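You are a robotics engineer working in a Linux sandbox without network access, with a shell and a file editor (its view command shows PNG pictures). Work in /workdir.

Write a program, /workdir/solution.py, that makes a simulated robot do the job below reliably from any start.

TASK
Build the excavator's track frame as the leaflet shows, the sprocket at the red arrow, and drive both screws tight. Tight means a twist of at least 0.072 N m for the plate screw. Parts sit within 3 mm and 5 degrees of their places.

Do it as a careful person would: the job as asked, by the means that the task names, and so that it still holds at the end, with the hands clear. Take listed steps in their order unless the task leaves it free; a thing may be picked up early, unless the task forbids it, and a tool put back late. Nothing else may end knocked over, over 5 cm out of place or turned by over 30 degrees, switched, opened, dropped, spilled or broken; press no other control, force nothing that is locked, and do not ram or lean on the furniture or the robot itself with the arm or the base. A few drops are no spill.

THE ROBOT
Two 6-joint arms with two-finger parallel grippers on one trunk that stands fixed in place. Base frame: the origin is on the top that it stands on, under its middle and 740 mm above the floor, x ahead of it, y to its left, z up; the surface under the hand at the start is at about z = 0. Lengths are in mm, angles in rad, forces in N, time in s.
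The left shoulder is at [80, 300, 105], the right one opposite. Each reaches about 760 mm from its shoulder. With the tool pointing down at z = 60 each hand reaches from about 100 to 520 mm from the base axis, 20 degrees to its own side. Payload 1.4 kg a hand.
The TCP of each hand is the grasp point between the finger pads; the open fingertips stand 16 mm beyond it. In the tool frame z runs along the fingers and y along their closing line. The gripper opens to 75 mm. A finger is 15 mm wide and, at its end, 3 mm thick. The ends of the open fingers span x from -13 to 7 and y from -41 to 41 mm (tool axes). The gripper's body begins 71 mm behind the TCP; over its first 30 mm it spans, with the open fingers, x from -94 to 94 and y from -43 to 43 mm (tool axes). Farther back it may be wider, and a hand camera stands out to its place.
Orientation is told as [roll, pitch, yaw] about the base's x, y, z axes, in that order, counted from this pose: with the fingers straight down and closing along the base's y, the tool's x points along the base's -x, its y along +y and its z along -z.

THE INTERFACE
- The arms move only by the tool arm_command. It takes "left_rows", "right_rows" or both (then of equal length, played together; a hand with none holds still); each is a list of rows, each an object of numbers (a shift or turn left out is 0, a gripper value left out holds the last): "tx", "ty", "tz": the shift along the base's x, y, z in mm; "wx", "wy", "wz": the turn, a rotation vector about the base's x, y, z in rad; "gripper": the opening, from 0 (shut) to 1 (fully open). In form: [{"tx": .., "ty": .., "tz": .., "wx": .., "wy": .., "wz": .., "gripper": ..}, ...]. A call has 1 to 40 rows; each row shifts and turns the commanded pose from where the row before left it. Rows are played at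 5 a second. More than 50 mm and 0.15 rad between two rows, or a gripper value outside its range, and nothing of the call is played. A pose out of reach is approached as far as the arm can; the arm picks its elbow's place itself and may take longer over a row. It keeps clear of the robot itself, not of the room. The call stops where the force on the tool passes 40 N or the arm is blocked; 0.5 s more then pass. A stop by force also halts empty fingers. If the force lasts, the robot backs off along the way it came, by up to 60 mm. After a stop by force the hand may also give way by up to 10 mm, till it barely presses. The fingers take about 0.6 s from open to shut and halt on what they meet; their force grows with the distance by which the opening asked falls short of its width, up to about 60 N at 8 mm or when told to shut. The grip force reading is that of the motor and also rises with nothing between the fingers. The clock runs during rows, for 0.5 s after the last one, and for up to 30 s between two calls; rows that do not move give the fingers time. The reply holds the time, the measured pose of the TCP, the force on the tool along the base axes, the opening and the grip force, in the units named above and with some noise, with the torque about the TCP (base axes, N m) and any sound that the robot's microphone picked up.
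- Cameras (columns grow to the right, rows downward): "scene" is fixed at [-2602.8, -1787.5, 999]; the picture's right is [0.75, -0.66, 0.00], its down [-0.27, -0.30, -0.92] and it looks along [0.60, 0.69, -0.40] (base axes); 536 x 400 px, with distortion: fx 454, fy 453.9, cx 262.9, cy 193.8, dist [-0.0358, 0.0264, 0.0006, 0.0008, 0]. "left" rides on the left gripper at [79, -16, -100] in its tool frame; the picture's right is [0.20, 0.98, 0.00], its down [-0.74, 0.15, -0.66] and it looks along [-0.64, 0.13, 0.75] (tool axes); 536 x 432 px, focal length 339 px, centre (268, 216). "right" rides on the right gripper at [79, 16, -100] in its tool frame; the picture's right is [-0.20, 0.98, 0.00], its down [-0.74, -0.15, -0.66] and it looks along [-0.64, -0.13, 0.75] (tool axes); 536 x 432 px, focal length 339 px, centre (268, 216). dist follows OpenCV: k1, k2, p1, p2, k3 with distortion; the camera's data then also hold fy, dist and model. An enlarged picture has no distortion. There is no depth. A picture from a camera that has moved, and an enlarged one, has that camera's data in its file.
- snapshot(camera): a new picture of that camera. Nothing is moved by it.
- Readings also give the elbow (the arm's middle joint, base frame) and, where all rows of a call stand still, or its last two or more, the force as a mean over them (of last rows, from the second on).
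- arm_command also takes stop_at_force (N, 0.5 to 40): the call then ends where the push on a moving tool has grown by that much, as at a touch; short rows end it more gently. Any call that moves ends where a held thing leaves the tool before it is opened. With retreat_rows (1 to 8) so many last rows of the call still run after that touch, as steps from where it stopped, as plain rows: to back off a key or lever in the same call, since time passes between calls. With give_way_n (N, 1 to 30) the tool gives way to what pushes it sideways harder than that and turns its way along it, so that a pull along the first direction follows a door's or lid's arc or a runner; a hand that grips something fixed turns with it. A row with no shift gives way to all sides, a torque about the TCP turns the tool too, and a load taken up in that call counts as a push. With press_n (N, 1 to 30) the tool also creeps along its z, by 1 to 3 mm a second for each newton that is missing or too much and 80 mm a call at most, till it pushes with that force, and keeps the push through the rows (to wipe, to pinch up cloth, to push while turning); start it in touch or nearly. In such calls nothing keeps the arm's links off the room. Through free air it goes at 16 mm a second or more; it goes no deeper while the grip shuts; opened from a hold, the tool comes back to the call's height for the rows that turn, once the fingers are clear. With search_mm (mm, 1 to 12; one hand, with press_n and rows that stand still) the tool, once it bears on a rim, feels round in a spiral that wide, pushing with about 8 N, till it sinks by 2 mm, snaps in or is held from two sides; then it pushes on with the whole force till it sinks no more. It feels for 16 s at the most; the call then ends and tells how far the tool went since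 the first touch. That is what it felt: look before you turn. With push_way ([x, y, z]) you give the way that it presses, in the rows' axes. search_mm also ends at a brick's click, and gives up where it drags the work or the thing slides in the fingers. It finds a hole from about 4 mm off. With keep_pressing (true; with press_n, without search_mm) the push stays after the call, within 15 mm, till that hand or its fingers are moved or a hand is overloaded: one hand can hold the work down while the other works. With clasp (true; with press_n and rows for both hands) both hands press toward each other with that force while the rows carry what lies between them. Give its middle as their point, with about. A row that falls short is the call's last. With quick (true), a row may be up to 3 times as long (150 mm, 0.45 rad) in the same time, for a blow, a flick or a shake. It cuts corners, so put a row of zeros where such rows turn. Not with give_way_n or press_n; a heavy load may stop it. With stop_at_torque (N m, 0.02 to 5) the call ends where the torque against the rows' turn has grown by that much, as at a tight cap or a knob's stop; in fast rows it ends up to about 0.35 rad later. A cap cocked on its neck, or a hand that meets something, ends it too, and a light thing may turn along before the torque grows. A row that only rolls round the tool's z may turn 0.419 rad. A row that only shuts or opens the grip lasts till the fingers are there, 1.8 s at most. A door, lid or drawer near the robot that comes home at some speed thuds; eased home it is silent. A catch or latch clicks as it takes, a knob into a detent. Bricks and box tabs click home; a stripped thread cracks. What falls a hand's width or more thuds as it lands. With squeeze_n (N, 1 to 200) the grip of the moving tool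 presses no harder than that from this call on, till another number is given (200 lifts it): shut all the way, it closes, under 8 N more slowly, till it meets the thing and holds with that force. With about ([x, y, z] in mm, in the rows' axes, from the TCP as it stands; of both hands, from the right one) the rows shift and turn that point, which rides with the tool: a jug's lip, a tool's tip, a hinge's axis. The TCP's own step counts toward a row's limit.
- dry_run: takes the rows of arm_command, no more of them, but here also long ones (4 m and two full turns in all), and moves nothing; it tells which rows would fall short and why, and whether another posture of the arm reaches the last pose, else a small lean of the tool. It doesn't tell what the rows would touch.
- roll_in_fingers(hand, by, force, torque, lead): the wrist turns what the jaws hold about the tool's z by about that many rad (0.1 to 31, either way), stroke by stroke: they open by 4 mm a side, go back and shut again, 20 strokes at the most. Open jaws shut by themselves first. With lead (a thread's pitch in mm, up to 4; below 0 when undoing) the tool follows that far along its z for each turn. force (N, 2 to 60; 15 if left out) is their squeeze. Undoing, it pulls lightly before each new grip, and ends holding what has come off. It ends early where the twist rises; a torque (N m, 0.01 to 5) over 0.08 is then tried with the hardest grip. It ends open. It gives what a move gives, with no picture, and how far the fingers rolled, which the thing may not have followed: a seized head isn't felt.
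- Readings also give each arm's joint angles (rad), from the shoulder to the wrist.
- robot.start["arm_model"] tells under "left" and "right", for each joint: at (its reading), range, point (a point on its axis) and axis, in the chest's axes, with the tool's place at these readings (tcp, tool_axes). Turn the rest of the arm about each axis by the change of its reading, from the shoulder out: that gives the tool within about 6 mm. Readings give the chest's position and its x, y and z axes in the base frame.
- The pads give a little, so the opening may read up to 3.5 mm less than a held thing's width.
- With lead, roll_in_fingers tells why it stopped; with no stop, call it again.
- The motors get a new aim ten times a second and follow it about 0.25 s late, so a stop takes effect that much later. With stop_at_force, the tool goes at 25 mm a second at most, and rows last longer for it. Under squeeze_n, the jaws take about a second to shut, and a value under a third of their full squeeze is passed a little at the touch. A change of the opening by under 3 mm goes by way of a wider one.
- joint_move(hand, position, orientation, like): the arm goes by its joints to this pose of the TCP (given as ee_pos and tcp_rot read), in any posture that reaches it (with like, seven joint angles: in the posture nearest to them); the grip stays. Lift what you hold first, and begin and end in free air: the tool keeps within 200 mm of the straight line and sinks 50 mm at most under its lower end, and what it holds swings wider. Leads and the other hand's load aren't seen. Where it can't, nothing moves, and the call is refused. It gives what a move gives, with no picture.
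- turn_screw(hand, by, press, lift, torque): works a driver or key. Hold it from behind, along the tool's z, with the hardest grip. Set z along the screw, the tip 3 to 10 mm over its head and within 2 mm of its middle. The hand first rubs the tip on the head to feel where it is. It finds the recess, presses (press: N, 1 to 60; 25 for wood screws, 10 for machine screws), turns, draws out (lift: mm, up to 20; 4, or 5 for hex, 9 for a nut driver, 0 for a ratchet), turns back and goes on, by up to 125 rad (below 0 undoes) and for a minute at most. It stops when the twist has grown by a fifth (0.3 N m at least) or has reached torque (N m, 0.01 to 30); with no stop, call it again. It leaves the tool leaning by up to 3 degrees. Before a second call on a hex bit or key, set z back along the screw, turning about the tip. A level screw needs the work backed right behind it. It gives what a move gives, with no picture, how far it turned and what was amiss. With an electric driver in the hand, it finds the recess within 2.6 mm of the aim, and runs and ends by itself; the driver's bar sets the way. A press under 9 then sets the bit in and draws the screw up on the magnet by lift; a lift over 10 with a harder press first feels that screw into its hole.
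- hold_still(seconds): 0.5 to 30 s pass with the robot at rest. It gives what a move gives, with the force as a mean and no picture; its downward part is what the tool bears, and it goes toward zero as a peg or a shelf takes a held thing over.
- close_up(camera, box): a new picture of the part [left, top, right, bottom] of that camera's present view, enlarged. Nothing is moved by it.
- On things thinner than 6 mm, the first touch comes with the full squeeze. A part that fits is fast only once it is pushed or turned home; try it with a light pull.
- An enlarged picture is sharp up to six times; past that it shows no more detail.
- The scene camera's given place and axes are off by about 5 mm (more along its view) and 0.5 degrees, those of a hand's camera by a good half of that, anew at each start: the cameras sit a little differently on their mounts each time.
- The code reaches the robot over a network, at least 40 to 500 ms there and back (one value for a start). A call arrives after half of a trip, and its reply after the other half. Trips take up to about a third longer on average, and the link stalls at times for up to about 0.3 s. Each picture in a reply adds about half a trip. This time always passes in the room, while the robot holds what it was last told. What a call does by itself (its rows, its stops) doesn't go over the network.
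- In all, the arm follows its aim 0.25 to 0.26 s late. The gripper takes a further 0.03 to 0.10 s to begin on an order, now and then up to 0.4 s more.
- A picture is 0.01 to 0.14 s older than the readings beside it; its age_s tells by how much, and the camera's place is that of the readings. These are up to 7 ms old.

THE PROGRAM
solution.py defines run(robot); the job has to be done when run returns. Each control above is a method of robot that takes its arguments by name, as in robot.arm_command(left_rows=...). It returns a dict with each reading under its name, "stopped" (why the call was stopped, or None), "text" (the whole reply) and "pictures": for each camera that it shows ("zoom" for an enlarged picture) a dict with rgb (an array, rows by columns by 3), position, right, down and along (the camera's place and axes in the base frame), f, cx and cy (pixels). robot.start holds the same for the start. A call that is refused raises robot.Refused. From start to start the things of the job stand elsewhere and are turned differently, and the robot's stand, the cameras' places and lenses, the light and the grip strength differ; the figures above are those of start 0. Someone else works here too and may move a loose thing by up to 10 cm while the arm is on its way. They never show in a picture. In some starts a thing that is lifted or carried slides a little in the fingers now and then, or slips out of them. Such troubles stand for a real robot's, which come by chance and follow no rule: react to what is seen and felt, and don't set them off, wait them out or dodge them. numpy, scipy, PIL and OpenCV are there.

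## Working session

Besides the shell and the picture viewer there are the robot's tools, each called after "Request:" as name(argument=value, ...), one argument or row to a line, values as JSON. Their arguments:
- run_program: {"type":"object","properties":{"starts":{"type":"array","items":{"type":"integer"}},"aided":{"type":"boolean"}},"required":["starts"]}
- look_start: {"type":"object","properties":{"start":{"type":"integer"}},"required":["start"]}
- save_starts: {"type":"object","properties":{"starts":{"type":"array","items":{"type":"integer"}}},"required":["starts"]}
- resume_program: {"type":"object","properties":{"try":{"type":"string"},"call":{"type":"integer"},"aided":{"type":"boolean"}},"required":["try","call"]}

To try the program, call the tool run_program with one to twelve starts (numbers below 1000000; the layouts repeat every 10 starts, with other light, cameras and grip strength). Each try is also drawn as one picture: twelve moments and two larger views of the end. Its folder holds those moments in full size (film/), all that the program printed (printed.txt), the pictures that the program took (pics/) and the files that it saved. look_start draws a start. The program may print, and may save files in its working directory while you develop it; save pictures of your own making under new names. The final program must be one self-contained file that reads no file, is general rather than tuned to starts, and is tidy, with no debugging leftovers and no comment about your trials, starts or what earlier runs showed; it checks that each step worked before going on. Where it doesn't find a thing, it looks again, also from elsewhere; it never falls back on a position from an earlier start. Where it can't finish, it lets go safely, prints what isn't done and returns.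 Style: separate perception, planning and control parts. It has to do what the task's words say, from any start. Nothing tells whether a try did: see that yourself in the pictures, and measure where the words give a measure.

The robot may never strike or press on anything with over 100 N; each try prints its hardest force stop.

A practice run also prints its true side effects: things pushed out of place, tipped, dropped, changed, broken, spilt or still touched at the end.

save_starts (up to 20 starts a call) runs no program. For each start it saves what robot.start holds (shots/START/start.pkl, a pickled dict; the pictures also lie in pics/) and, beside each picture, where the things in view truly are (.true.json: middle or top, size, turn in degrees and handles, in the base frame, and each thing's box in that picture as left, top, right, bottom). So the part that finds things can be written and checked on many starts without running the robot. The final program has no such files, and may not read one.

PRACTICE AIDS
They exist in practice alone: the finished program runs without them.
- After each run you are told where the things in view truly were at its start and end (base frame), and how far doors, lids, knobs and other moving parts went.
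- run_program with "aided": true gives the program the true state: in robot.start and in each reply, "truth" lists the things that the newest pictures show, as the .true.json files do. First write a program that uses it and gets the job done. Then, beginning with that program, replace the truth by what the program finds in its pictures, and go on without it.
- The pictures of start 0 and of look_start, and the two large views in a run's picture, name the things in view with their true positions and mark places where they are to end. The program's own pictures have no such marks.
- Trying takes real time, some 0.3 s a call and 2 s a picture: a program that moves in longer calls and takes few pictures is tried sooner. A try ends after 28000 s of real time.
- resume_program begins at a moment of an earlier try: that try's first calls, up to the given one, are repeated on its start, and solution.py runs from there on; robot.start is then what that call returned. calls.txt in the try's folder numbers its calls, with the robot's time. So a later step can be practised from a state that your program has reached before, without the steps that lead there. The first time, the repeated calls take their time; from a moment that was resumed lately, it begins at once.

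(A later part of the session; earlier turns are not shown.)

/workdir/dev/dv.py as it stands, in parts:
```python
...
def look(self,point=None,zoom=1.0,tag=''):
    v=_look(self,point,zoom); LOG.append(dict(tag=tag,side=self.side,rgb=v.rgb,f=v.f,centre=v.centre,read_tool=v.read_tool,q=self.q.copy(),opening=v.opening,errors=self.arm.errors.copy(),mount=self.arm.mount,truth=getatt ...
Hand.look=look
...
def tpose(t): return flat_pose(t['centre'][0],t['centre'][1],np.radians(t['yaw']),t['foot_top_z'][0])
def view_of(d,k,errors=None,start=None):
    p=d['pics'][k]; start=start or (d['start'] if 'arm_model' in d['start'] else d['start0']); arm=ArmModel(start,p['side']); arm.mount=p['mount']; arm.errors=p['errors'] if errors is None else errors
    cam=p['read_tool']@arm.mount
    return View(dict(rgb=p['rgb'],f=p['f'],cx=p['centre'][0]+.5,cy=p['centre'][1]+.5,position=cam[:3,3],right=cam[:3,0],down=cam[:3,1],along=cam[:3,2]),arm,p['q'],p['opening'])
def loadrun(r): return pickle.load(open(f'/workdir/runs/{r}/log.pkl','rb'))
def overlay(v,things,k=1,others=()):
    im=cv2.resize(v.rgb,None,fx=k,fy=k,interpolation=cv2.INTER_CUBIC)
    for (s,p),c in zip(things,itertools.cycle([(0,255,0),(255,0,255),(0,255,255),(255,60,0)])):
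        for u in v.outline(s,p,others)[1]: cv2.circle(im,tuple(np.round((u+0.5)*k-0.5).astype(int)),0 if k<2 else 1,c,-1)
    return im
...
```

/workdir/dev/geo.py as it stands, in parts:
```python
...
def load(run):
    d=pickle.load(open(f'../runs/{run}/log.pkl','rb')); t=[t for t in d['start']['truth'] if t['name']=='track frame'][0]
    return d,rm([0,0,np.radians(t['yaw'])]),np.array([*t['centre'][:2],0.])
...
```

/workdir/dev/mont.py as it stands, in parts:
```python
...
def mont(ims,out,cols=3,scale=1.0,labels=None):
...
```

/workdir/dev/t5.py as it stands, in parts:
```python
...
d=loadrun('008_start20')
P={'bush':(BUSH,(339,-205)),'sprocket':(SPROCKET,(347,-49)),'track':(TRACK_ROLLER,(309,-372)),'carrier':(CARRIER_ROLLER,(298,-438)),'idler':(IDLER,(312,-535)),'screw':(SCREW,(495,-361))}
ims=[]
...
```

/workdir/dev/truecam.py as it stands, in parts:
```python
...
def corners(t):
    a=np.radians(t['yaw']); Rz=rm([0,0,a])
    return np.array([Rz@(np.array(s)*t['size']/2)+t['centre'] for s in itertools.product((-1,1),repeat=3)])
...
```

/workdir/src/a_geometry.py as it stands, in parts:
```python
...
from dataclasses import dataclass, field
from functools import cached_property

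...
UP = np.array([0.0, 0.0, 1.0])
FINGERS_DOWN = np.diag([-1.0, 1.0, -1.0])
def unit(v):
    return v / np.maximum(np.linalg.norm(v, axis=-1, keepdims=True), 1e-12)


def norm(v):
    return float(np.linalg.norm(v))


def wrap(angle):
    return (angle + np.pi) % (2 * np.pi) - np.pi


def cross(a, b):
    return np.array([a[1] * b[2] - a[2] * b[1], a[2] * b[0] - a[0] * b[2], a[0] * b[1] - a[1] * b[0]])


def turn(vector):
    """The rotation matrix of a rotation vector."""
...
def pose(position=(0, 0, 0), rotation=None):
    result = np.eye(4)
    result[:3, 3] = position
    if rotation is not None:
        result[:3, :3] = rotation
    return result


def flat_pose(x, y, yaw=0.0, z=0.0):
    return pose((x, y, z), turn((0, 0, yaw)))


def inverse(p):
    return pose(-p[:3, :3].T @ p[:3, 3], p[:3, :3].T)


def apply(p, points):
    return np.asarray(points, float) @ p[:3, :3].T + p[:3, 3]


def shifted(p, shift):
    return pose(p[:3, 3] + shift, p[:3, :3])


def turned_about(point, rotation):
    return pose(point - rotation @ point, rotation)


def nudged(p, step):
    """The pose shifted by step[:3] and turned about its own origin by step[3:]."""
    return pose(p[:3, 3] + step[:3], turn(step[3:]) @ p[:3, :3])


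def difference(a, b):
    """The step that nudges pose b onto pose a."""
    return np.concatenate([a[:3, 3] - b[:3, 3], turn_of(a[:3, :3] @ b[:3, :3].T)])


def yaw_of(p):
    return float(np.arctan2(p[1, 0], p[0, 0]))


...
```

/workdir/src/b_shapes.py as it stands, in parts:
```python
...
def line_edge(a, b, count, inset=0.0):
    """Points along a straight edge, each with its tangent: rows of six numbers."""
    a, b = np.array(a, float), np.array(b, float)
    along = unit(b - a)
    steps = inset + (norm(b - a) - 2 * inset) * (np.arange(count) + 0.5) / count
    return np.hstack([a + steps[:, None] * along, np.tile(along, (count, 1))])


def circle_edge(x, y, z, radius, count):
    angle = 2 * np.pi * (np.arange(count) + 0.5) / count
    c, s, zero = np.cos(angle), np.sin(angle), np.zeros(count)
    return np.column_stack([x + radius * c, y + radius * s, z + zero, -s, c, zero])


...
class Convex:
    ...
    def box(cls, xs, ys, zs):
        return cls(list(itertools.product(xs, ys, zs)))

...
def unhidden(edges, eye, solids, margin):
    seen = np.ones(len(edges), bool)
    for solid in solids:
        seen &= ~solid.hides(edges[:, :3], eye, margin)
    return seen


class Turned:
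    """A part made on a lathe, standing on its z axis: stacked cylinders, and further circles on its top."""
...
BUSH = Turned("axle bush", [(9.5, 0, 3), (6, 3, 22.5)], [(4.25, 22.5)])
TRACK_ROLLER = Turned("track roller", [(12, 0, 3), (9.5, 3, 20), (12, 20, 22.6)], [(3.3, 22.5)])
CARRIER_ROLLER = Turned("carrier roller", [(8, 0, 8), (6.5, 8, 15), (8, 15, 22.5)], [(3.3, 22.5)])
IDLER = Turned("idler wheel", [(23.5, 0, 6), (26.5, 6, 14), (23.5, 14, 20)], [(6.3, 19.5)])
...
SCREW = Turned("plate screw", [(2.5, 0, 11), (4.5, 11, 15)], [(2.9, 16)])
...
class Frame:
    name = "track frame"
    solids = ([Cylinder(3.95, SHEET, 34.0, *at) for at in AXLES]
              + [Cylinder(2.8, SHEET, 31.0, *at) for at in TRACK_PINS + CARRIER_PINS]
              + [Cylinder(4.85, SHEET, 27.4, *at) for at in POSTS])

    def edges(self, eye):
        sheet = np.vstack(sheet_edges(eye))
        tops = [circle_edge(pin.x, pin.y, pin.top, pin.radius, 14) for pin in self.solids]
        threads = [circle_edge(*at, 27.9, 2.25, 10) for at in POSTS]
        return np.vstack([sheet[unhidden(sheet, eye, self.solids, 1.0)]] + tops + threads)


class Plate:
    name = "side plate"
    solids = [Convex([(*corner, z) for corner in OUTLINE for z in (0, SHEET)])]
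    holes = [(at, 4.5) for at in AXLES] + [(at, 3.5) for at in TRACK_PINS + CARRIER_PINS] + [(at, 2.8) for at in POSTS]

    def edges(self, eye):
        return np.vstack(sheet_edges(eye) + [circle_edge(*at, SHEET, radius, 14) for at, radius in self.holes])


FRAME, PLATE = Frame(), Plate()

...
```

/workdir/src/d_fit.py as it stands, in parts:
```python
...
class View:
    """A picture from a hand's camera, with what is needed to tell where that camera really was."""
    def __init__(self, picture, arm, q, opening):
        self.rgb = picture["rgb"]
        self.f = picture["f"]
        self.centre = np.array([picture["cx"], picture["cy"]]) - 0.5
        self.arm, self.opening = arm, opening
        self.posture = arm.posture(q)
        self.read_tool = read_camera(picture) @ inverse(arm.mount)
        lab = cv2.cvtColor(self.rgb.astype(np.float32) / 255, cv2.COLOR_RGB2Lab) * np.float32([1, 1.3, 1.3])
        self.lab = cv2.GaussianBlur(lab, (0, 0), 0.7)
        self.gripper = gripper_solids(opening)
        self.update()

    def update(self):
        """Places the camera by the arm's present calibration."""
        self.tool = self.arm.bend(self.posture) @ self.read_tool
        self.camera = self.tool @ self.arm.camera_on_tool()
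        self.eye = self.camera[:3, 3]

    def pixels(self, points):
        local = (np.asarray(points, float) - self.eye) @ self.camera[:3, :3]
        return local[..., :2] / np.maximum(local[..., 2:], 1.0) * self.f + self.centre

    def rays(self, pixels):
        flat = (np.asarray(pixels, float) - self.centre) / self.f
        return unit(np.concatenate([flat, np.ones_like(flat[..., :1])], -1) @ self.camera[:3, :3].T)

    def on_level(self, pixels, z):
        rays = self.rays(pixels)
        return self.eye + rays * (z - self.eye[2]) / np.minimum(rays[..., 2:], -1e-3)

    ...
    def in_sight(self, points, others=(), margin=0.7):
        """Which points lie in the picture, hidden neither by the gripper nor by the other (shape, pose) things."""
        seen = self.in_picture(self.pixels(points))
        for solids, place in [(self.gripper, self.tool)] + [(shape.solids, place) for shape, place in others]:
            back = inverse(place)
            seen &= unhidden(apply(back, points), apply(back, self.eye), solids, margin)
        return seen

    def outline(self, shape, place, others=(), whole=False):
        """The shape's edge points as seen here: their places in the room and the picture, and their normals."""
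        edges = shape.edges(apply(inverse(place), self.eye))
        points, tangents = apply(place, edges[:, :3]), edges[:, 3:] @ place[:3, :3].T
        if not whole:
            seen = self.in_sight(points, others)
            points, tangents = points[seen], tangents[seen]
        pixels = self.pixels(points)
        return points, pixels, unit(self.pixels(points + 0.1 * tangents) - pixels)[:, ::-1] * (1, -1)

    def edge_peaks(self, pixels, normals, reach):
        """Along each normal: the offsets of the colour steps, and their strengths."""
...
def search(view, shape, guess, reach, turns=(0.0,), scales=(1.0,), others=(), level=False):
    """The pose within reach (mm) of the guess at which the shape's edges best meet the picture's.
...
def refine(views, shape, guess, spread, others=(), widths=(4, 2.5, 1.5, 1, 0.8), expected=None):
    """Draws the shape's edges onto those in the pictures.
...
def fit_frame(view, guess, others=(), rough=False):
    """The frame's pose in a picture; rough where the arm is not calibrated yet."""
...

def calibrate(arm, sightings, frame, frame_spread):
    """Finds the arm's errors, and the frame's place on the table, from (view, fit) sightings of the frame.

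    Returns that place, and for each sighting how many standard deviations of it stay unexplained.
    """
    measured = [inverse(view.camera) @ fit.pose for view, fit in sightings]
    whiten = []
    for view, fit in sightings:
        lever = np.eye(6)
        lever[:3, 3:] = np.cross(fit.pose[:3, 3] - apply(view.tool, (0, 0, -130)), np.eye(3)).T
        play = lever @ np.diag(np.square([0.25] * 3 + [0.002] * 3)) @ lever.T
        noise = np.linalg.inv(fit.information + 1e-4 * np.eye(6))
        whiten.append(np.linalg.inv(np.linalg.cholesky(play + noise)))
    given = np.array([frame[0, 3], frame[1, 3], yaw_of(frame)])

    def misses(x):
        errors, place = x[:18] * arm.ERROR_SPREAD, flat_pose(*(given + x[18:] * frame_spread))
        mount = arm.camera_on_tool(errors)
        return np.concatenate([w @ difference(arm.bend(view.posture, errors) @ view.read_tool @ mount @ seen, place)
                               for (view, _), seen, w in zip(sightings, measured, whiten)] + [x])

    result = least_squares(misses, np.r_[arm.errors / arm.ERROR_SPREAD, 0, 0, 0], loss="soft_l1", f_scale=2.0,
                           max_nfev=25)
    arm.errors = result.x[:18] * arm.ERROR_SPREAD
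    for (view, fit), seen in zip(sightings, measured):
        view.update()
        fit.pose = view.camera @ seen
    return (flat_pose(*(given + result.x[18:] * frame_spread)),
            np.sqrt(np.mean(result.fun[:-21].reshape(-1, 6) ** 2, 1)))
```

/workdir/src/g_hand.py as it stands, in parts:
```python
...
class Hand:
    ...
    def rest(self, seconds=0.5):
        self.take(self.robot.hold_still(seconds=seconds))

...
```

View /tmp/a.png

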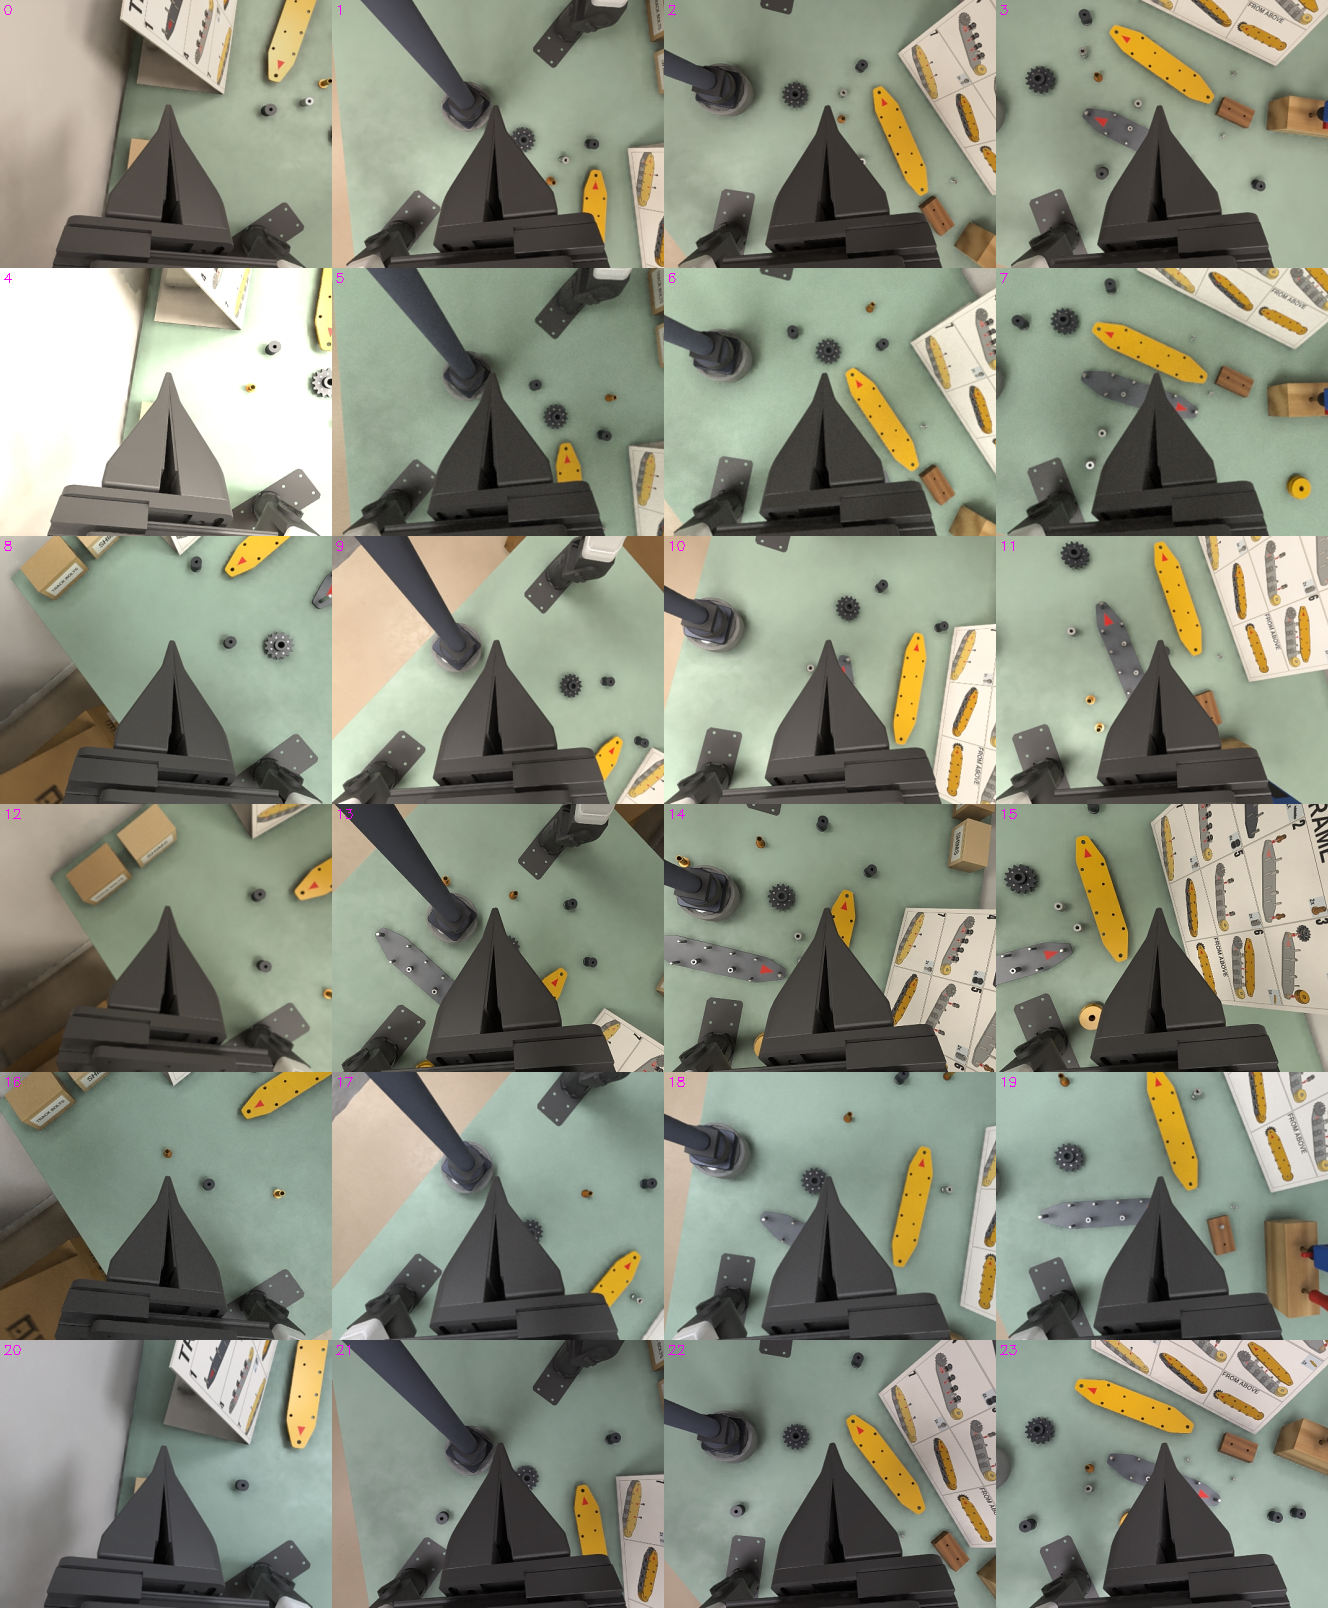

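```bash
cd /workdir/src; cat > c_arm.py <<'E'
from a_geometry import *
# ======================================================================================================
# The arm model
# ======================================================================================================

JOINTS = [0, 1, 3, 4, 5, 6]
FINGERTIP = np.array([0.0, 0.0, 16.0])


def read_tool(reply, side):
    angles = reply[side + "_tcp_rot"]
    return pose(reply[side + "_ee_pos"], Rotation.from_euler("xyz", angles).as_matrix() @ FINGERS_DOWN)


def read_joints(reply, side):
    return np.array(reply[side + "_joint angles"])[JOINTS]


def read_camera(picture):
    axes = np.array([picture["right"], picture["down"], picture["along"]]).T
    return pose(picture["position"], Rotation.from_matrix(axes).as_matrix())


@dataclass
class Posture:
    """A point on and the direction of each joint's axis, and the torque that the arm's weight puts on it."""
    points: np.ndarray
    axes: np.ndarray
    torques: np.ndarray


class ArmModel:
    """An arm's kinematics, and what is known of the errors between its motor readings and where it really is."""

    OFFSET, GIVE, BASE_TILT, BASE_RISE = slice(0, 6), slice(6, 12), slice(12, 15), 15
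    TOOL_SHIFT, CAMERA_TURN = slice(16, 19), slice(19, 22)
    ERROR_SPREAD = np.r_[np.radians([2, 1.5, 1.5, 2.5, 2.5, 2.5]), np.radians([0.01, 0.06, 0.08, 0.3, 0.6, 0.8]),
                         np.radians([0.5, 1.5, 0.01]), 0.7, [1.5] * 3, [0.006] * 3]

    def __init__(self, start, side):
        model = start["arm_model"][side]
        chest = pose(start["chest position"], np.array(start["chest axes"]).T)
        self.rest = np.array(model["at"])[JOINTS]
        self.low, self.high = np.array(model["range"])[JOINTS].T
        self.points = apply(chest, model["point"])[JOINTS]
        self.axes = unit(np.array(model["axis"])[JOINTS] @ chest[:3, :3].T)
        self.rest_tool = chest @ pose(model["tcp"], Rotation.from_matrix(np.array(model["tool_axes"]).T).as_matrix())
        self.base = self.points[0] * [1, 1, 0]
        self.given_mount = inverse(read_tool(start, side)) @ read_camera(start["pictures"][side])
        self.mount = self.given_mount
        self.errors = np.zeros(22)
        self.errors[self.GIVE] = np.radians([0, 0.06, 0.06, 0.45, 0.8, 0])
        self.certainty = np.diag(1 / self.ERROR_SPREAD ** 2)

    def forward(self, q):
        """The tool's pose as it is read at these joint readings, and the joints' points and axes."""
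        rotation, shift = np.eye(3), np.zeros(3)
        points, axes = np.empty((6, 3)), np.empty((6, 3))
        for i in range(6):
            points[i], axes[i] = rotation @ self.points[i] + shift, rotation @ self.axes[i]
            rotation = rotation @ turn(self.axes[i] * (q[i] - self.rest[i]))
            shift = points[i] - rotation @ self.points[i]
        return pose(shift, rotation) @ self.rest_tool, points, axes

    def posture(self, q):
        tool, points, axes = self.forward(q)
        masses = np.array([(points[1] + points[2]) / 2, (points[2] + points[3]) / 2, points[4],
                           apply(tool, (-30, 0, -110))])
        weights = np.array([13.7, 9.8, 7.8, 8.8]) / 1000
        carried = np.array([1, 2, 4, 5]) >= np.arange(6)[:, None]
        arms = masses - points[:, None]
        moments = arms[..., 0] * axes[:, None, 1] - arms[..., 1] * axes[:, None, 0]
        return Posture(points, axes, (moments * carried) @ weights)

    def base_error(self):
        return shifted(turned_about(self.points[0], turn(self.errors[self.BASE_TILT])), self.errors[self.BASE_RISE] * UP)

    def bend(self, posture):
        motion = self.base_error()
        angles = self.errors[self.OFFSET] + self.errors[self.GIVE] * posture.torques
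        for point, axis, angle in zip(posture.points, posture.axes, angles):
            motion = motion @ turned_about(point, turn(axis * angle))
        return motion

    def real(self, posture, reading):
        """Where the tool is when it is read so."""
        return self.bend(posture) @ reading @ pose(self.errors[self.TOOL_SHIFT])

    def reading(self, posture, tool):
        """How the tool is read when it is there."""
        return inverse(self.bend(posture)) @ tool @ pose(-self.errors[self.TOOL_SHIFT])

    def real_at(self, q):
        return self.real(self.posture(q), self.forward(q)[0])

    @property
    def camera_on_tool(self):
        return turned_about(FINGERTIP, turn(self.errors[self.CAMERA_TURN])) @ self.mount

    def sensitivity(self, posture, tool, point):
        """How each error shifts and turns a thing that the camera sees at this point."""
        def about(centres, axes):
            return np.hstack([np.cross(axes, point - centres), axes])

        joints = about(posture.points, posture.axes)
        return np.vstack([joints, joints * posture.torques[:, None], about(self.points[0], np.eye(3)),
                          np.r_[UP, 0, 0, 0], np.hstack([tool[:3, :3].T, np.zeros((3, 3))]),
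                          about(apply(tool, FINGERTIP), tool[:3, :3].T)]).T

    def azimuth(self, point):
        return float(np.arctan2(point[1] - self.base[1], point[0] - self.base[0]))

    def radius(self, point):
        return norm(np.asarray(point)[:2] - self.base[:2])

    def solve(self, tool, near=None, margin=0.03):
        """The joint readings that really put the tool there, or None where it is out of reach."""
        tool = inverse(self.base_error()) @ tool @ pose(-self.errors[self.TOOL_SHIFT])
        if near is None:
            azimuth = self.azimuth(apply(tool, (-43, 0, -166)))
            roll = wrap(azimuth - np.arctan2(-tool[0, 1], tool[1, 1]))
            near = np.array([azimuth, 0.4, 1.6, 1.0, np.pi / 2, roll])
        q = np.array(near, float)
        weights = np.array([1, 1, 1, 200, 200, 200])
        for _ in range(20):
            now, points, axes = self.forward(q)
            miss = difference(tool, now) * weights
            if norm(miss) < 0.05:
                q = q - self.errors[self.OFFSET] - self.errors[self.GIVE] * self.posture(q).torques
                return q if np.all((q > self.low + margin) & (q < self.high - margin)) else None
            jacobian = np.vstack([np.cross(axes, now[:3, 3] - points).T, 200 * axes.T])
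            step = np.linalg.solve(jacobian.T @ jacobian + np.eye(6), jacobian.T @ miss)
            q = np.clip(q + step * min(1, 0.6 / np.abs(step).max()), self.low - 0.3, self.high + 0.3)
        return None
E
python - <<'E'
s=open('d_fit.py').read()
s=s.replace("self.read_tool = read_camera(picture) @ inverse(arm.mount)","self.reading = read_camera(picture) @ inverse(arm.given_mount)")
s=s.replace("""        self.tool = self.arm.bend(self.posture) @ self.read_tool
        self.camera = self.tool @ self.arm.camera_on_tool()
""","""        self.tool = self.arm.real(self.posture, self.reading)
        self.camera = self.tool @ self.arm.camera_on_tool
""")
s=s[:s.index("def calibrate(")]+'''def fit_fingertips(view):
    """The tool's pose as a picture of its open fingertips shows it."""
    guess = search(view, FINGERTIPS, view.tool, 10, np.radians([-1, 0, 1]), np.arange(0.92, 1.09, 0.02))[0]
    return refine([view], FINGERTIPS, guess, [10] * 3 + [0.006] * 3, widths=(2, 1.2, 0.8, 0.8))


def sighting_noise(view, shape, fit):
    """The covariance of a thing's pose as found in one picture: of the fit, the shape's model and the arm's play."""
    centre = fit.pose[:3, 3]
    lever = np.eye(6)
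    lever[:3, 3:] = np.cross(centre - apply(view.tool, (0, 0, -130)), np.eye(3)).T
    play = lever @ np.diag(np.square([0.25] * 3 + [0.002] * 3)) @ lever.T
    depth = np.r_[(centre - view.eye) * 0.15 / shape.radius, 0, 0, 0]
    lean = np.diag(np.square([0, 0, 0] + [0.4 / shape.radius] * 3))
    return np.linalg.inv(fit.information + 1e-4 * np.eye(6)) + play + np.outer(depth, depth) + lean


def learn(arm, shape, sightings, level=0.0):
    """Improves the arm's calibration by (view, fit) sightings of one thing that stands upright at that level.

    Returns the thing's pose, and for each sighting how many standard deviations of it stay unexplained.
    """
    seen = [inverse(view.camera) @ fit.pose for view, fit in sightings]
    whiten = [np.linalg.inv(np.linalg.cholesky(sighting_noise(view, shape, fit))) for view, fit in sightings]
    last = sightings[-1][1].pose
    place, before, count = flat_pose(last[0, 3], last[1, 3], yaw_of(last), level), arm.errors.copy(), len(arm.errors)
    free = np.eye(6)[:, [0, 1, 5]]
    for attempt in range(6):
        normal, gradient, unexplained = np.eye(count + 3) * 1e-6, np.zeros(count + 3), []
        normal[:count, :count] += arm.certainty
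        gradient[:count] = arm.certainty @ (before - arm.errors)
        for (view, fit), relative, white in zip(sightings, seen, whiten):
            view.update()
            fit.pose = view.camera @ relative
            miss = white @ difference(place, fit.pose)
            jacobian = white @ np.hstack([arm.sensitivity(view.posture, view.tool, fit.pose[:3, 3]), -free])
            unexplained.append(norm(miss) / 6 ** 0.5)
            weight = 1 / (1 + (unexplained[-1] / 2.5) ** 2) if attempt > 1 else 1.0
            normal += weight * jacobian.T @ jacobian
            gradient += weight * jacobian.T @ miss
        if attempt < 5:
            step = np.linalg.solve(normal, gradient)
            arm.errors, place = arm.errors + step[:count], nudged(place, free @ step[count:])
    arm.certainty = np.linalg.inv(np.linalg.inv(normal)[:count, :count])
    return place, np.array(unexplained)
'''
s=s.replace("self.gripper = gripper_solids(opening)","self.gripper = gripper_solids(round(opening))")
s=s.replace("""        if not whole:
            seen""","""        if shape is not FINGERTIPS:
            seen""").replace("others=(), whole=False)","others=())")
open('d_fit.py','w').write(s)
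s=open('b_shapes.py').read()
s=s.replace('''    name = "track frame"
''','''    name, radius = "track frame", 134.0
''').replace('''    name = "side plate"
''','''    name, radius = "side plate", 134.0
''')
s=s[:s.index("FRAME, PLATE = ")]+'''class Fingertips:
    """The outline of the ends of both fingers when they are fully open, in the tool's frame."""
    lines = [((5, 0, 15.8), (-5.5, 0, 16), 5), ((-6, 0, 15.3), (-15, 0, 6), 8), ((5, 0, 15.6), (5, 1, 15.6), 1),
             ((5, 1.3, 16.2), (5, 2.3, 16.2), 2), ((5, 3.1, 14.8), (5, 7.5, -9), 16)]

    def edges(self, eye):
        return np.vstack([line_edge(*(np.add(end, (0, FULL_OPENING / 2, 0)) * (1, side, 1) for end in (a, b)), count)
                          for side in (-1, 1) for a, b, count in self.lines])


FRAME, PLATE, FINGERTIPS = Frame(), Plate(), Fingertips()
FULL_OPENING = 75.0


@cache
def gripper_solids(opening):
    """Both fingers, each in two pieces, and the gripper's body, in the tool's frame."""
    sections = [(16.5, -5.5, 5, 3), (6, -15, 6, 4.7), (-10, -21, 7, 8), (-58, -40, 14, 36)]
    fingers = [Convex([(x, side * (opening / 2 + y), z) for z, back, front, thick in piece
                       for x in (back, front) for y in (0, thick)])
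               for side in (-1, 1) for piece in (sections[:3], sections[2:])]
    return fingers + [Convex.box((-70, 18), (-90, 90), (-100, -56))]
'''
open('b_shapes.py','w').write(s)
s=open('a_geometry.py').read()
s=s.replace("import cached_property","import cache, cached_property")
open('a_geometry.py','w').write(s)
E
cd ../dev; python - <<'E'
s=open('dv.py').read()
a=s.index("def view_of"); b=s.index("def loadrun")
s=s[:a]+'''def view_of(d,k,arm=None):
    p=d['pics'][k]
    if arm is None:
        arm=ArmModel(d['start'],p['side']); arm.mount=p['mount']; arm.errors=p['errors']
    cam=p['read_tool']@arm.given_mount
    return View(dict(rgb=p['rgb'],f=p['f'],cx=p['centre'][0]+.5,cy=p['centre'][1]+.5,position=cam[:3,3],right=cam[:3,0],down=cam[:3,1],along=cam[:3,2]),arm,p['q'],p['opening'])
def tipped(start,side):
    arm=ArmModel(start,side); v=View(start['pictures'][side],arm,read_joints(start,side),75); f=fit_fingertips(v)
    arm.mount=shifted(arm.mount,FINGERTIP-apply(inverse(v.tool)@f.pose,FINGERTIP)); return arm
'''+s[b:]
s=s.replace("read_tool=v.read_tool","read_tool=v.reading")
open('dv.py','w').write(s)
E
cat > t6.py <<'E'
from dv import *; from mont import mont
d=loadrun('008_start20'); arm=tipped(d['start'],'right'); F=d['F']
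def cal(ks,shape,F,level=0):
    S=[]
    for k in ks:
        v=view_of(d,k,arm); f=fit_frame(v,F,rough=True) if shape is FRAME else refine([v],PLATE,search(v,PLATE,F,10,np.radians([-2,-1,0,1,2]))[0],[10]*3+[.05]*3); S.append((v,f))
    F,un=learn(arm,shape,S,level); e=arm.errors; print(F[:3,3],np.degrees(yaw_of(F)),un,np.array([f.share for v,f in S]),'\n',np.degrees(e[:15]),e[15:19],np.degrees(e[19:]))
    return F,S
def parts():
  for sh,ks,p in ((BUSH,(8,9,10),(339,-205)),(TRACK_ROLLER,(14,15,16),(309,-372)),(CARRIER_ROLLER,(17,18,19),(298,-438)),(IDLER,(20,21,22),(312,-535)),(SCREW,(23,24,25),(495,-361))):
    o=[]
    for k in ks:
        v=view_of(d,k,arm); g=search(v,sh,flat_pose(*p),10,level=True)[0]; f=refine([v],sh,g,[5,5,5,.01,.01,.01],widths=(6,4,2.5,1.5,1)); q=f.pose[:3,3]; o.append(np.r_[v.on_level(v.pixels(q),0)[:2]-p,q[2],f.share])
    print(sh.name,*o)
F,S=cal(range(8),FRAME,F); parts()
arm=tipped(d['start'],'right'); F,S=cal(list(range(8))+list(range(30,42)),FRAME,F)
P,S=cal(range(26,30),PLATE,flat_pose(435,-186,np.radians(-93),14),14); parts()
pickle.dump(arm,open('arm20.pkl','wb'))
mont([overlay(view_of(d,k,arm),[(type('G',(),dict(edges=lambda s,e:np.vstack([line_edge(c.corners[i],c.corners[j],12) for c in gripper_solids(round(d['pics'][k]['opening'])) for i in range(len(c.corners)) for j in range(i) if (c.corners[i]!=c.corners[j]).sum()==1 or i-j==4])))(),(v:=view_of(d,k,arm)).tool)]) if False else (lambda v:(v.rgb*(0.5+0.5*~v.in_sight(v.eye+300*v.rays(np.mgrid[0:432,0:536][::-1].reshape(2,-1).T),margin=0).reshape(432,536,1))*[1,1,1]+~v.in_sight(v.eye+300*v.rays(np.mgrid[0:432,0:536][::-1].reshape(2,-1).T),margin=0).reshape(432,536,1)*[60,0,0]).clip(0,255).astype(np.uint8))(view_of(d,k,arm)) for k in (46,47,49)],'/tmp/a.png',3)
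E
python t6.py
```

```text
[ 254.62 -177.57    0.  ] -95.17063238660536 [0.37 0.63 0.7  0.65 0.29 0.32 0.51 0.56] [0.95 0.97 0.85 0.96 0.97 0.99 0.99 0.98] 
 [ 0.02  0.52  0.4  -2.72  1.11  2.81  0.    0.05  0.08  0.74  1.11 -0.07 -0.11 -1.47  0.  ] [ 0.02  0.26  0.11 -1.86] [ 0.34 -0.03  0.05]
axle bush [ 6.08 -0.42 -1.04  0.9 ] [ 0.26 -2.17 -2.29  0.77] [ 5.9  -1.14 -1.31  0.85]
track roller [ 5.83 -1.73 -0.85  0.95] [ 1.78 -0.16 -1.5   0.75] [ 4.66 -1.42 -0.96  0.77]
carrier roller [ 6.02 -0.49 -0.14  0.85] [ 1.12  2.11 -1.09  0.8 ] [ 3.8  -0.67 -0.68  0.77]
idler wheel [ 5.62 -1.4   0.22  0.63] [ 1.87  1.96 -0.72  0.62] [ 4.12 -0.73 -0.04  0.66]
plate screw [ 4.33 -2.71 -4.57  0.8 ] [-0.1  -0.04 -2.18  0.68] [ 3.56 -1.56 -5.56  0.69]
[ 254.65 -177.41    0.  ] -95.29728458938163 [0.59 0.73 0.6  0.66 0.21 0.35 0.58 0.55 0.5  0.46 0.65 1.08 0.53 0.39 0.95 0.42 0.49 0.45 0.24 0.43] [0.95 0.97 0.85 0.96 0.97 0.99 0.99 0.98 0.83 0.95 0.95 0.98 0.94 0.98 0.96 0.98 0.92 0.94 0.98 0.91] 
 [ 0.02  0.59  0.53 -2.88  1.09  2.94  0.    0.05  0.08  0.78  0.9  -0.07 -0.08 -1.54  0.  ] [ 0.1   0.18 -0.05 -2.29] [0.39 0.06 0.06]
[ 440.83 -186.37   14.  ] -93.29697676553315 [0.66 0.32 0.6  0.58] [0.92 0.95 0.99 1.  ] 
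 [ 0.06  0.67  0.58 -2.84  1.05  3.    0.    0.04  0.07  0.77  0.99 -0.07 -0.11 -1.58  0.  ] [ 0.04  0.22 -0.13 -2.17] [0.38 0.06 0.08]
axle bush [ 6.19 -0.11 -0.69  0.9 ] [-0.33 -2.08 -2.43  0.77] [ 5.71 -0.8  -1.13  0.85]
track roller [ 6.09 -1.45 -0.59  0.96] [ 1.5   0.25 -1.61  0.74] [ 4.66 -1.02 -0.85  0.77]
carrier roller [ 6.39 -0.27  0.16  0.87] [ 0.78  2.76 -1.27  0.81] [ 3.94 -0.27 -0.56  0.79]
idler wheel [ 6.17 -1.32  0.65  0.63] [ 1.8   2.7  -0.88  0.63] [ 4.43 -0.43  0.2   0.67]
plate screw [ 5.2  -2.4  -3.68  0.79] [ 0.22  0.28 -1.81  0.69] [ 4.43 -1.08 -4.83  0.7 ]
```

View /tmp/a.png

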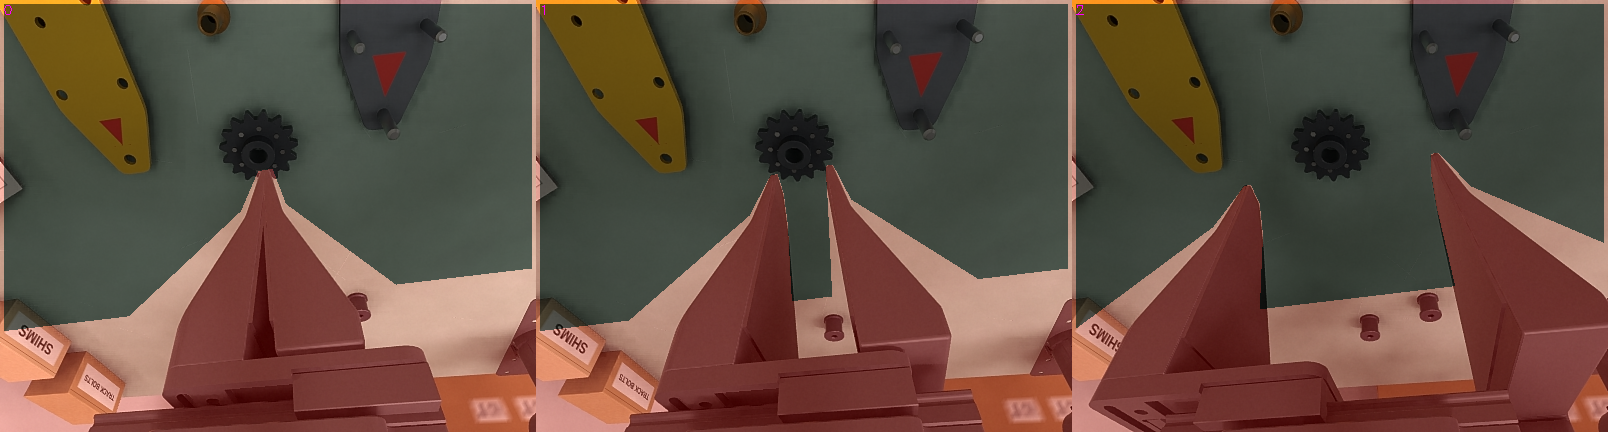

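```bash
cd /workdir/dev; cat > t6.py <<'E'
from dv import *; from mont import mont
d=loadrun('008_start20'); arm=pickle.load(open('arm20.pkl','rb'))
# circles given as (r,z); bundle over three views with free shifts
def bundle(name,ks,p,circles,solids,fix):
    V=[view_of(d,k,arm) for k in ks]; C=np.array(circles,float); sh=Turned(name,solids,[])
    P=[]
    for v in V:
        g=search(v,Turned(name,solids,[circles[-1]]),flat_pose(*p),10,level=True)[0]; P.append(refine([v],Turned(name,solids,[circles[-1]]),g,[5,5,2,.001,.001,.001],widths=(6,4,2.5,1.5)).pose[:3,3])
    P=np.array(P); P0=P.copy(); C0=C.copy(); n=len(C)
    for w in (3,2,1.5,1.2,1,1):
        A=[];b=[];S=[];own=[]
        for i,v in enumerate(V):
            for j,(r,z) in enumerate(C):
                e=circle_edge(0,0,z,r,90); ok=unhidden(circle_edge(0,0,*C0[j][::-1],90),v.eye-P[i],sh.solids,-0.25); e=e[ok]
                if not len(e): continue
                pts=e[:,:3]+P[i]; px=v.pixels(pts); nr=unit(v.pixels(pts+.1*e[:,3:])-px)[:,::-1]*(1,-1)
                off,st=v.edge_peaks(px,nr,int(2.5*w)+1); c=np.arange(len(px)),(np.sqrt(np.minimum(st,10))*np.exp(-off**2/2/(1.5*w)**2)).argmax(1)
                J=np.zeros((len(px),2*n+3*len(V))); dd=lambda q:((v.pixels(pts+.01*q)-px)*nr).sum(1)/.01
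                J[:,2*j]=dd(unit(e[:,:3]*[1,1,0])); J[:,2*j+1]=dd(UP)
                for a in range(3): J[:,2*n+3*i+a]=dd(np.eye(3)[a])
                A.append(J); b.append(off[c]); S.append(st[c]); own+=[j]*len(px)
        A=np.vstack(A); b=np.concatenate(b); S=np.concatenate(S); x=np.zeros(A.shape[1]); own=np.array(own)
        sg=np.r_[np.ones(2*n)*.5,np.tile([9,9,.5],len(V))]; 
        for f in fix: sg[f]=.001
        for _ in range(5):
            W=np.minimum(S,3)/3/(1+((b-A@x)/(.7*w+.3))**2)**2
            x=np.linalg.solve(A.T@(A*W[:,None])+np.diag(sg**-2.),A.T@(W*b)-np.r_[(C-C0).ravel(),(P-P0).ravel()]/sg**2)
        C+=x[:2*n].reshape(-1,2); P+=x[2*n:].reshape(-1,3)
    print(name,'z',P[:,2],' '.join('(%.2f,%.2f|%.1f)'%(*c,np.mean((abs(b-A@x)<1.2)[own==j]*(S[own==j]>1))) for j,c in enumerate(C)))
    class Sh:
        def edges(s,eye): return np.vstack([circle_edge(0,0,z,r,50)[unhidden(circle_edge(0,0,*c0[::-1],50),eye,sh.solids,-.25)] for (r,z),c0 in zip(C,C0)])
    out=[]
    for v,q in zip(V[:2],P):
        im=overlay(v,[(Sh(),pose(q))]); c=v.pixels(q+UP*sh.height/2).astype(int); out.append(cv2.getRectSubPix(im,(310,330),tuple(map(float,c))))
    return out
ims=[]
ims+=bundle('bush',(8,9,10),(343,-205),[(9.5,0),(9.5,3),(6,22.3),(5.4,23),(4.8,23),(4.25,22.4)],[(9.5,0,3),(6,3,22.3)],[0,1])
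ims+=bundle('track',(14,15,16),(313,-372),[(12,0.3),(12,3),(10,4.5),(12,20),(12,22.7),(3.9,23),(3.3,22.4)],[(12,.3,3),(10,3,20),(12,20,22.7)],[8,11])
ims+=bundle('carrier',(17,18,19),(302,-438),[(8,0.5),(8,7.5),(6.8,8.8),(8,15.5),(8,22.4),(7.4,23),(3.9,23),(3.3,22.4)],[(8,0.5,7.5),(6.8,7.5,15.5),(8,15.5,22.4)],[8,13])
ims+=bundle('idler',(20,21,22),(316,-535),[(24,0),(26.5,6),(26.5,14),(24,20),(6.9,20),(6.3,19.4)],[(24,0,6),(26.5,6,14),(24,14,20)],[4,9])
ims+=bundle('screw',(23,24,25),(498,-361),[(2.4,0.5),(4.25,11.5),(4.25,14.8),(3.4,16),(2.8,16)],[(2.4,0,11.5),(4.25,11.5,14.8)],[4])
ims+=bundle('sprocket',(11,12,13),(351,-49),[(12,13),(12,19.4),(11.4,20),(6.9,20),(6.3,19.4)],[(12,0,19.4)],[2,7])
mont(ims,'/tmp/a.png',6,0.9)
E
python t6.py
```

```text
bush z [-0.86 -2.54 -1.08] (9.50,-0.00|0.9) (9.52,3.03|1.0) (6.01,22.09|0.9) (5.32,23.13|0.8) (4.72,23.19|0.9) (4.22,22.57|0.8)
track z [-0.45 -1.46 -0.53] (11.99,0.34|0.9) (12.01,2.89|1.0) (10.22,3.93|1.0) (12.01,19.93|0.5) (12.00,22.45|1.0) (4.01,23.00|0.9) (3.30,22.40|nan)
carrier z [ 0.43 -1.31 -0.1 ] (7.97,0.37|0.9) (8.00,7.95|1.0) (6.99,8.95|1.0) (8.03,15.00|0.7) (8.00,22.46|0.9) (7.49,22.98|1.0) (4.01,23.00|1.0) (3.29,22.22|0.9)
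idler z [ 0.05 -1.78 -0.38] (23.92,1.01|1.0) (26.46,7.58|0.9) (26.50,13.67|1.0) (23.99,20.18|0.9) (6.22,20.00|1.0) (6.30,19.40|nan)
screw z [2.97 1.15 2.54] (2.49,1.35|0.9) (4.45,11.94|0.8) (4.25,15.07|0.6) (3.54,15.91|1.0) (2.80,15.92|0.9)
sprocket z [-0.36 -1.23 -0.9 ] (12.05,11.09|0.8) (12.00,19.48|0.8) (12.02,19.50|0.8) (6.94,20.00|0.8) (6.22,19.23|0.8)
numpy/_core/fromnumeric.py:3860: RuntimeWarning: Mean of empty slice.
  return _methods._mean(a, axis=axis, dtype=dtype,
numpy/_core/_methods.py:144: RuntimeWarning: invalid value encountered in scalar divide
  ret = ret.dtype.type(ret / rcount)
```

View /tmp/a.png

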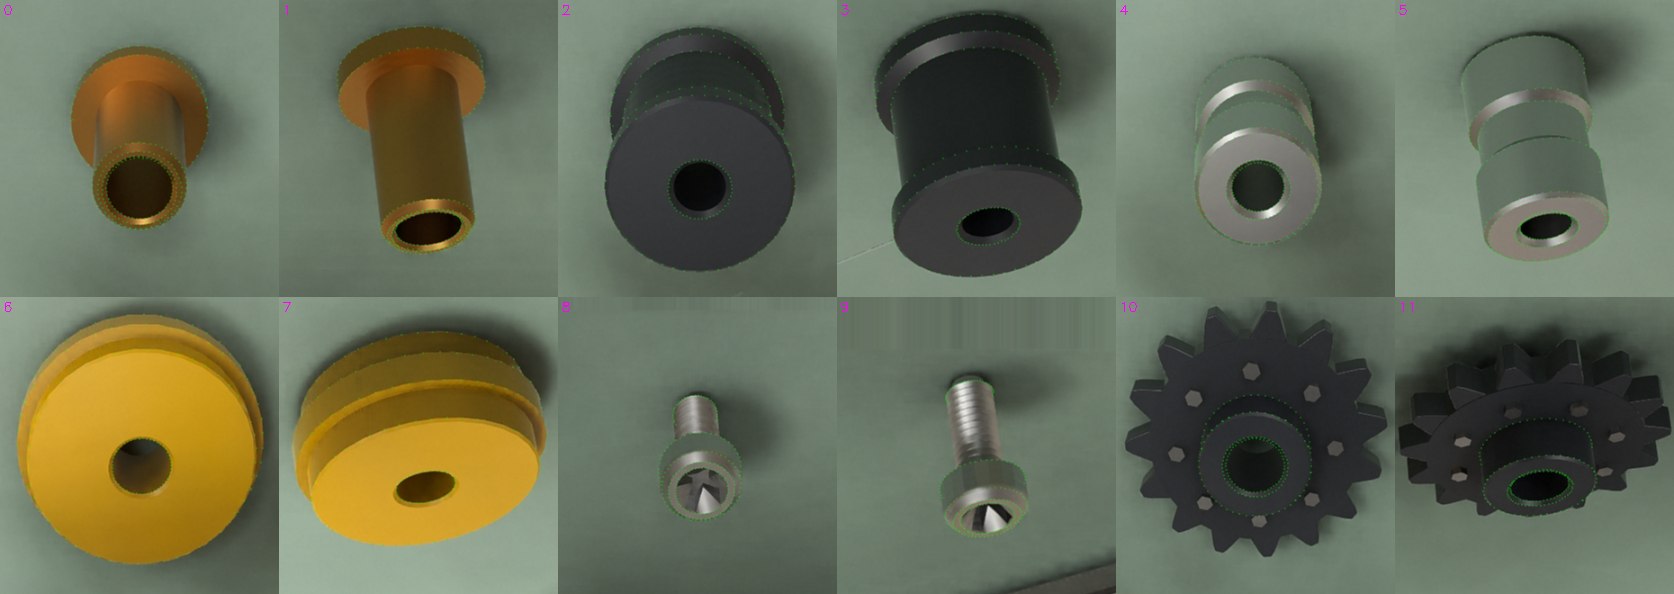

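```bash
cd /workdir/dev; cat > t7.py <<'E'
from dv import *; from mont import mont
d=loadrun('008_start20'); arm=pickle.load(open('arm20.pkl','rb'))
sh=Turned('s',[(12,12,19.5)],[(6.95,20),(6.25,19.3)]); ims=[]
for k in (11,13,12):
    v=view_of(d,k,arm); g=search(v,sh,flat_pose(352,-49),10,level=True)[0]; P=refine([v],sh,g,[5,5,1,.001,.001,.001],widths=(6,4,2.5,1.5,1)).pose[:3,3]; print(P)
    for z in (11,13):
        gx,gy=np.meshgrid(np.arange(-33,33,1/6),np.arange(-33,33,1/6)); px=v.pixels(P+np.dstack([gx,gy,gx*0+z])).astype(np.float32)
        im=cv2.remap((255*(v.rgb/255.)**.6).astype(np.uint8),px,None,cv2.INTER_CUBIC)
        for r in (12,23,29): cv2.circle(im,(198,198),r*6,(255,0,0),1)
        ims.append(im)
mont(ims[::2]+ims[1::2],'/tmp/a.png',3)
for k in range(26,30):
    v=view_of(d,k,arm); P=flat_pose(440.8,-186.4,np.radians(-93.3),14); P=refine([v],PLATE,P,[5]*3+[.02]*3).pose; o=[]
    for at,r in PLATE.holes:
        e=circle_edge(*at,4,r,24); pts=apply(P,e[:,:3])
        if not v.in_sight(pts).all(): continue
        px=v.pixels(pts); rad=v.pixels(apply(P,circle_edge(*at,4,r+1,24)[:,:3]))-px; sc=np.linalg.norm(rad,axis=1)
        off,st=v.edge_peaks(px,unit(rad),4); m=off[np.arange(24),(st*np.exp(-off**2/18)).argmax(1)]/sc
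        x=np.linalg.lstsq(np.c_[e[:,4],-e[:,3],np.ones(24)],m,rcond=None)[0]; o.append((at,(x+(0,0,r)).round(2)))
    print(*o)
E
python t7.py
```

```text
[353.7  -48.79  -0.18]
[352.5  -49.55  -0.44]
[350.32 -51.44  -0.61]
((-122, -2), array([0.06, 0.01, 4.29])) ((-69, -21), array([ 0.04, -0.01,  3.39])) ((-23, -21), array([0.02, 0.01, 3.4 ])) ((-70, 21), array([ 0.03, -0.  ,  3.38])) ((-30, 10), array([0.01, 0.02, 2.76]))
((-69, -21), array([0.04, 0.  , 3.4 ])) ((-23, -21), array([0.03, 0.02, 3.39])) ((23, -21), array([-0.01,  0.02,  3.4 ])) ((-70, 21), array([0.02, 0.  , 3.41])) ((-30, 10), array([0.01, 0.05, 2.79])) ((36, 10), array([-0.01,  0.02,  2.76]))
((122, -2), array([ 0.13, -0.05,  4.31])) ((-23, -21), array([-0.05,  0.02,  3.42])) ((23, -21), array([-0.04,  0.01,  3.4 ])) ((69, -21), array([ 0.05, -0.03,  3.39])) ((70, 21), array([ 0.06, -0.02,  3.37])) ((-30, 10), array([0.01, 0.04, 2.79])) ((36, 10), array([0.03, 0.03, 2.77]))
((122, -2), array([ 0.03, -0.02,  4.29])) ((69, -21), array([ 0.01, -0.  ,  3.39])) ((70, 21), array([0.03, 0.02, 3.4 ])) ((36, 10), array([0.03, 0.03, 2.8 ]))
```

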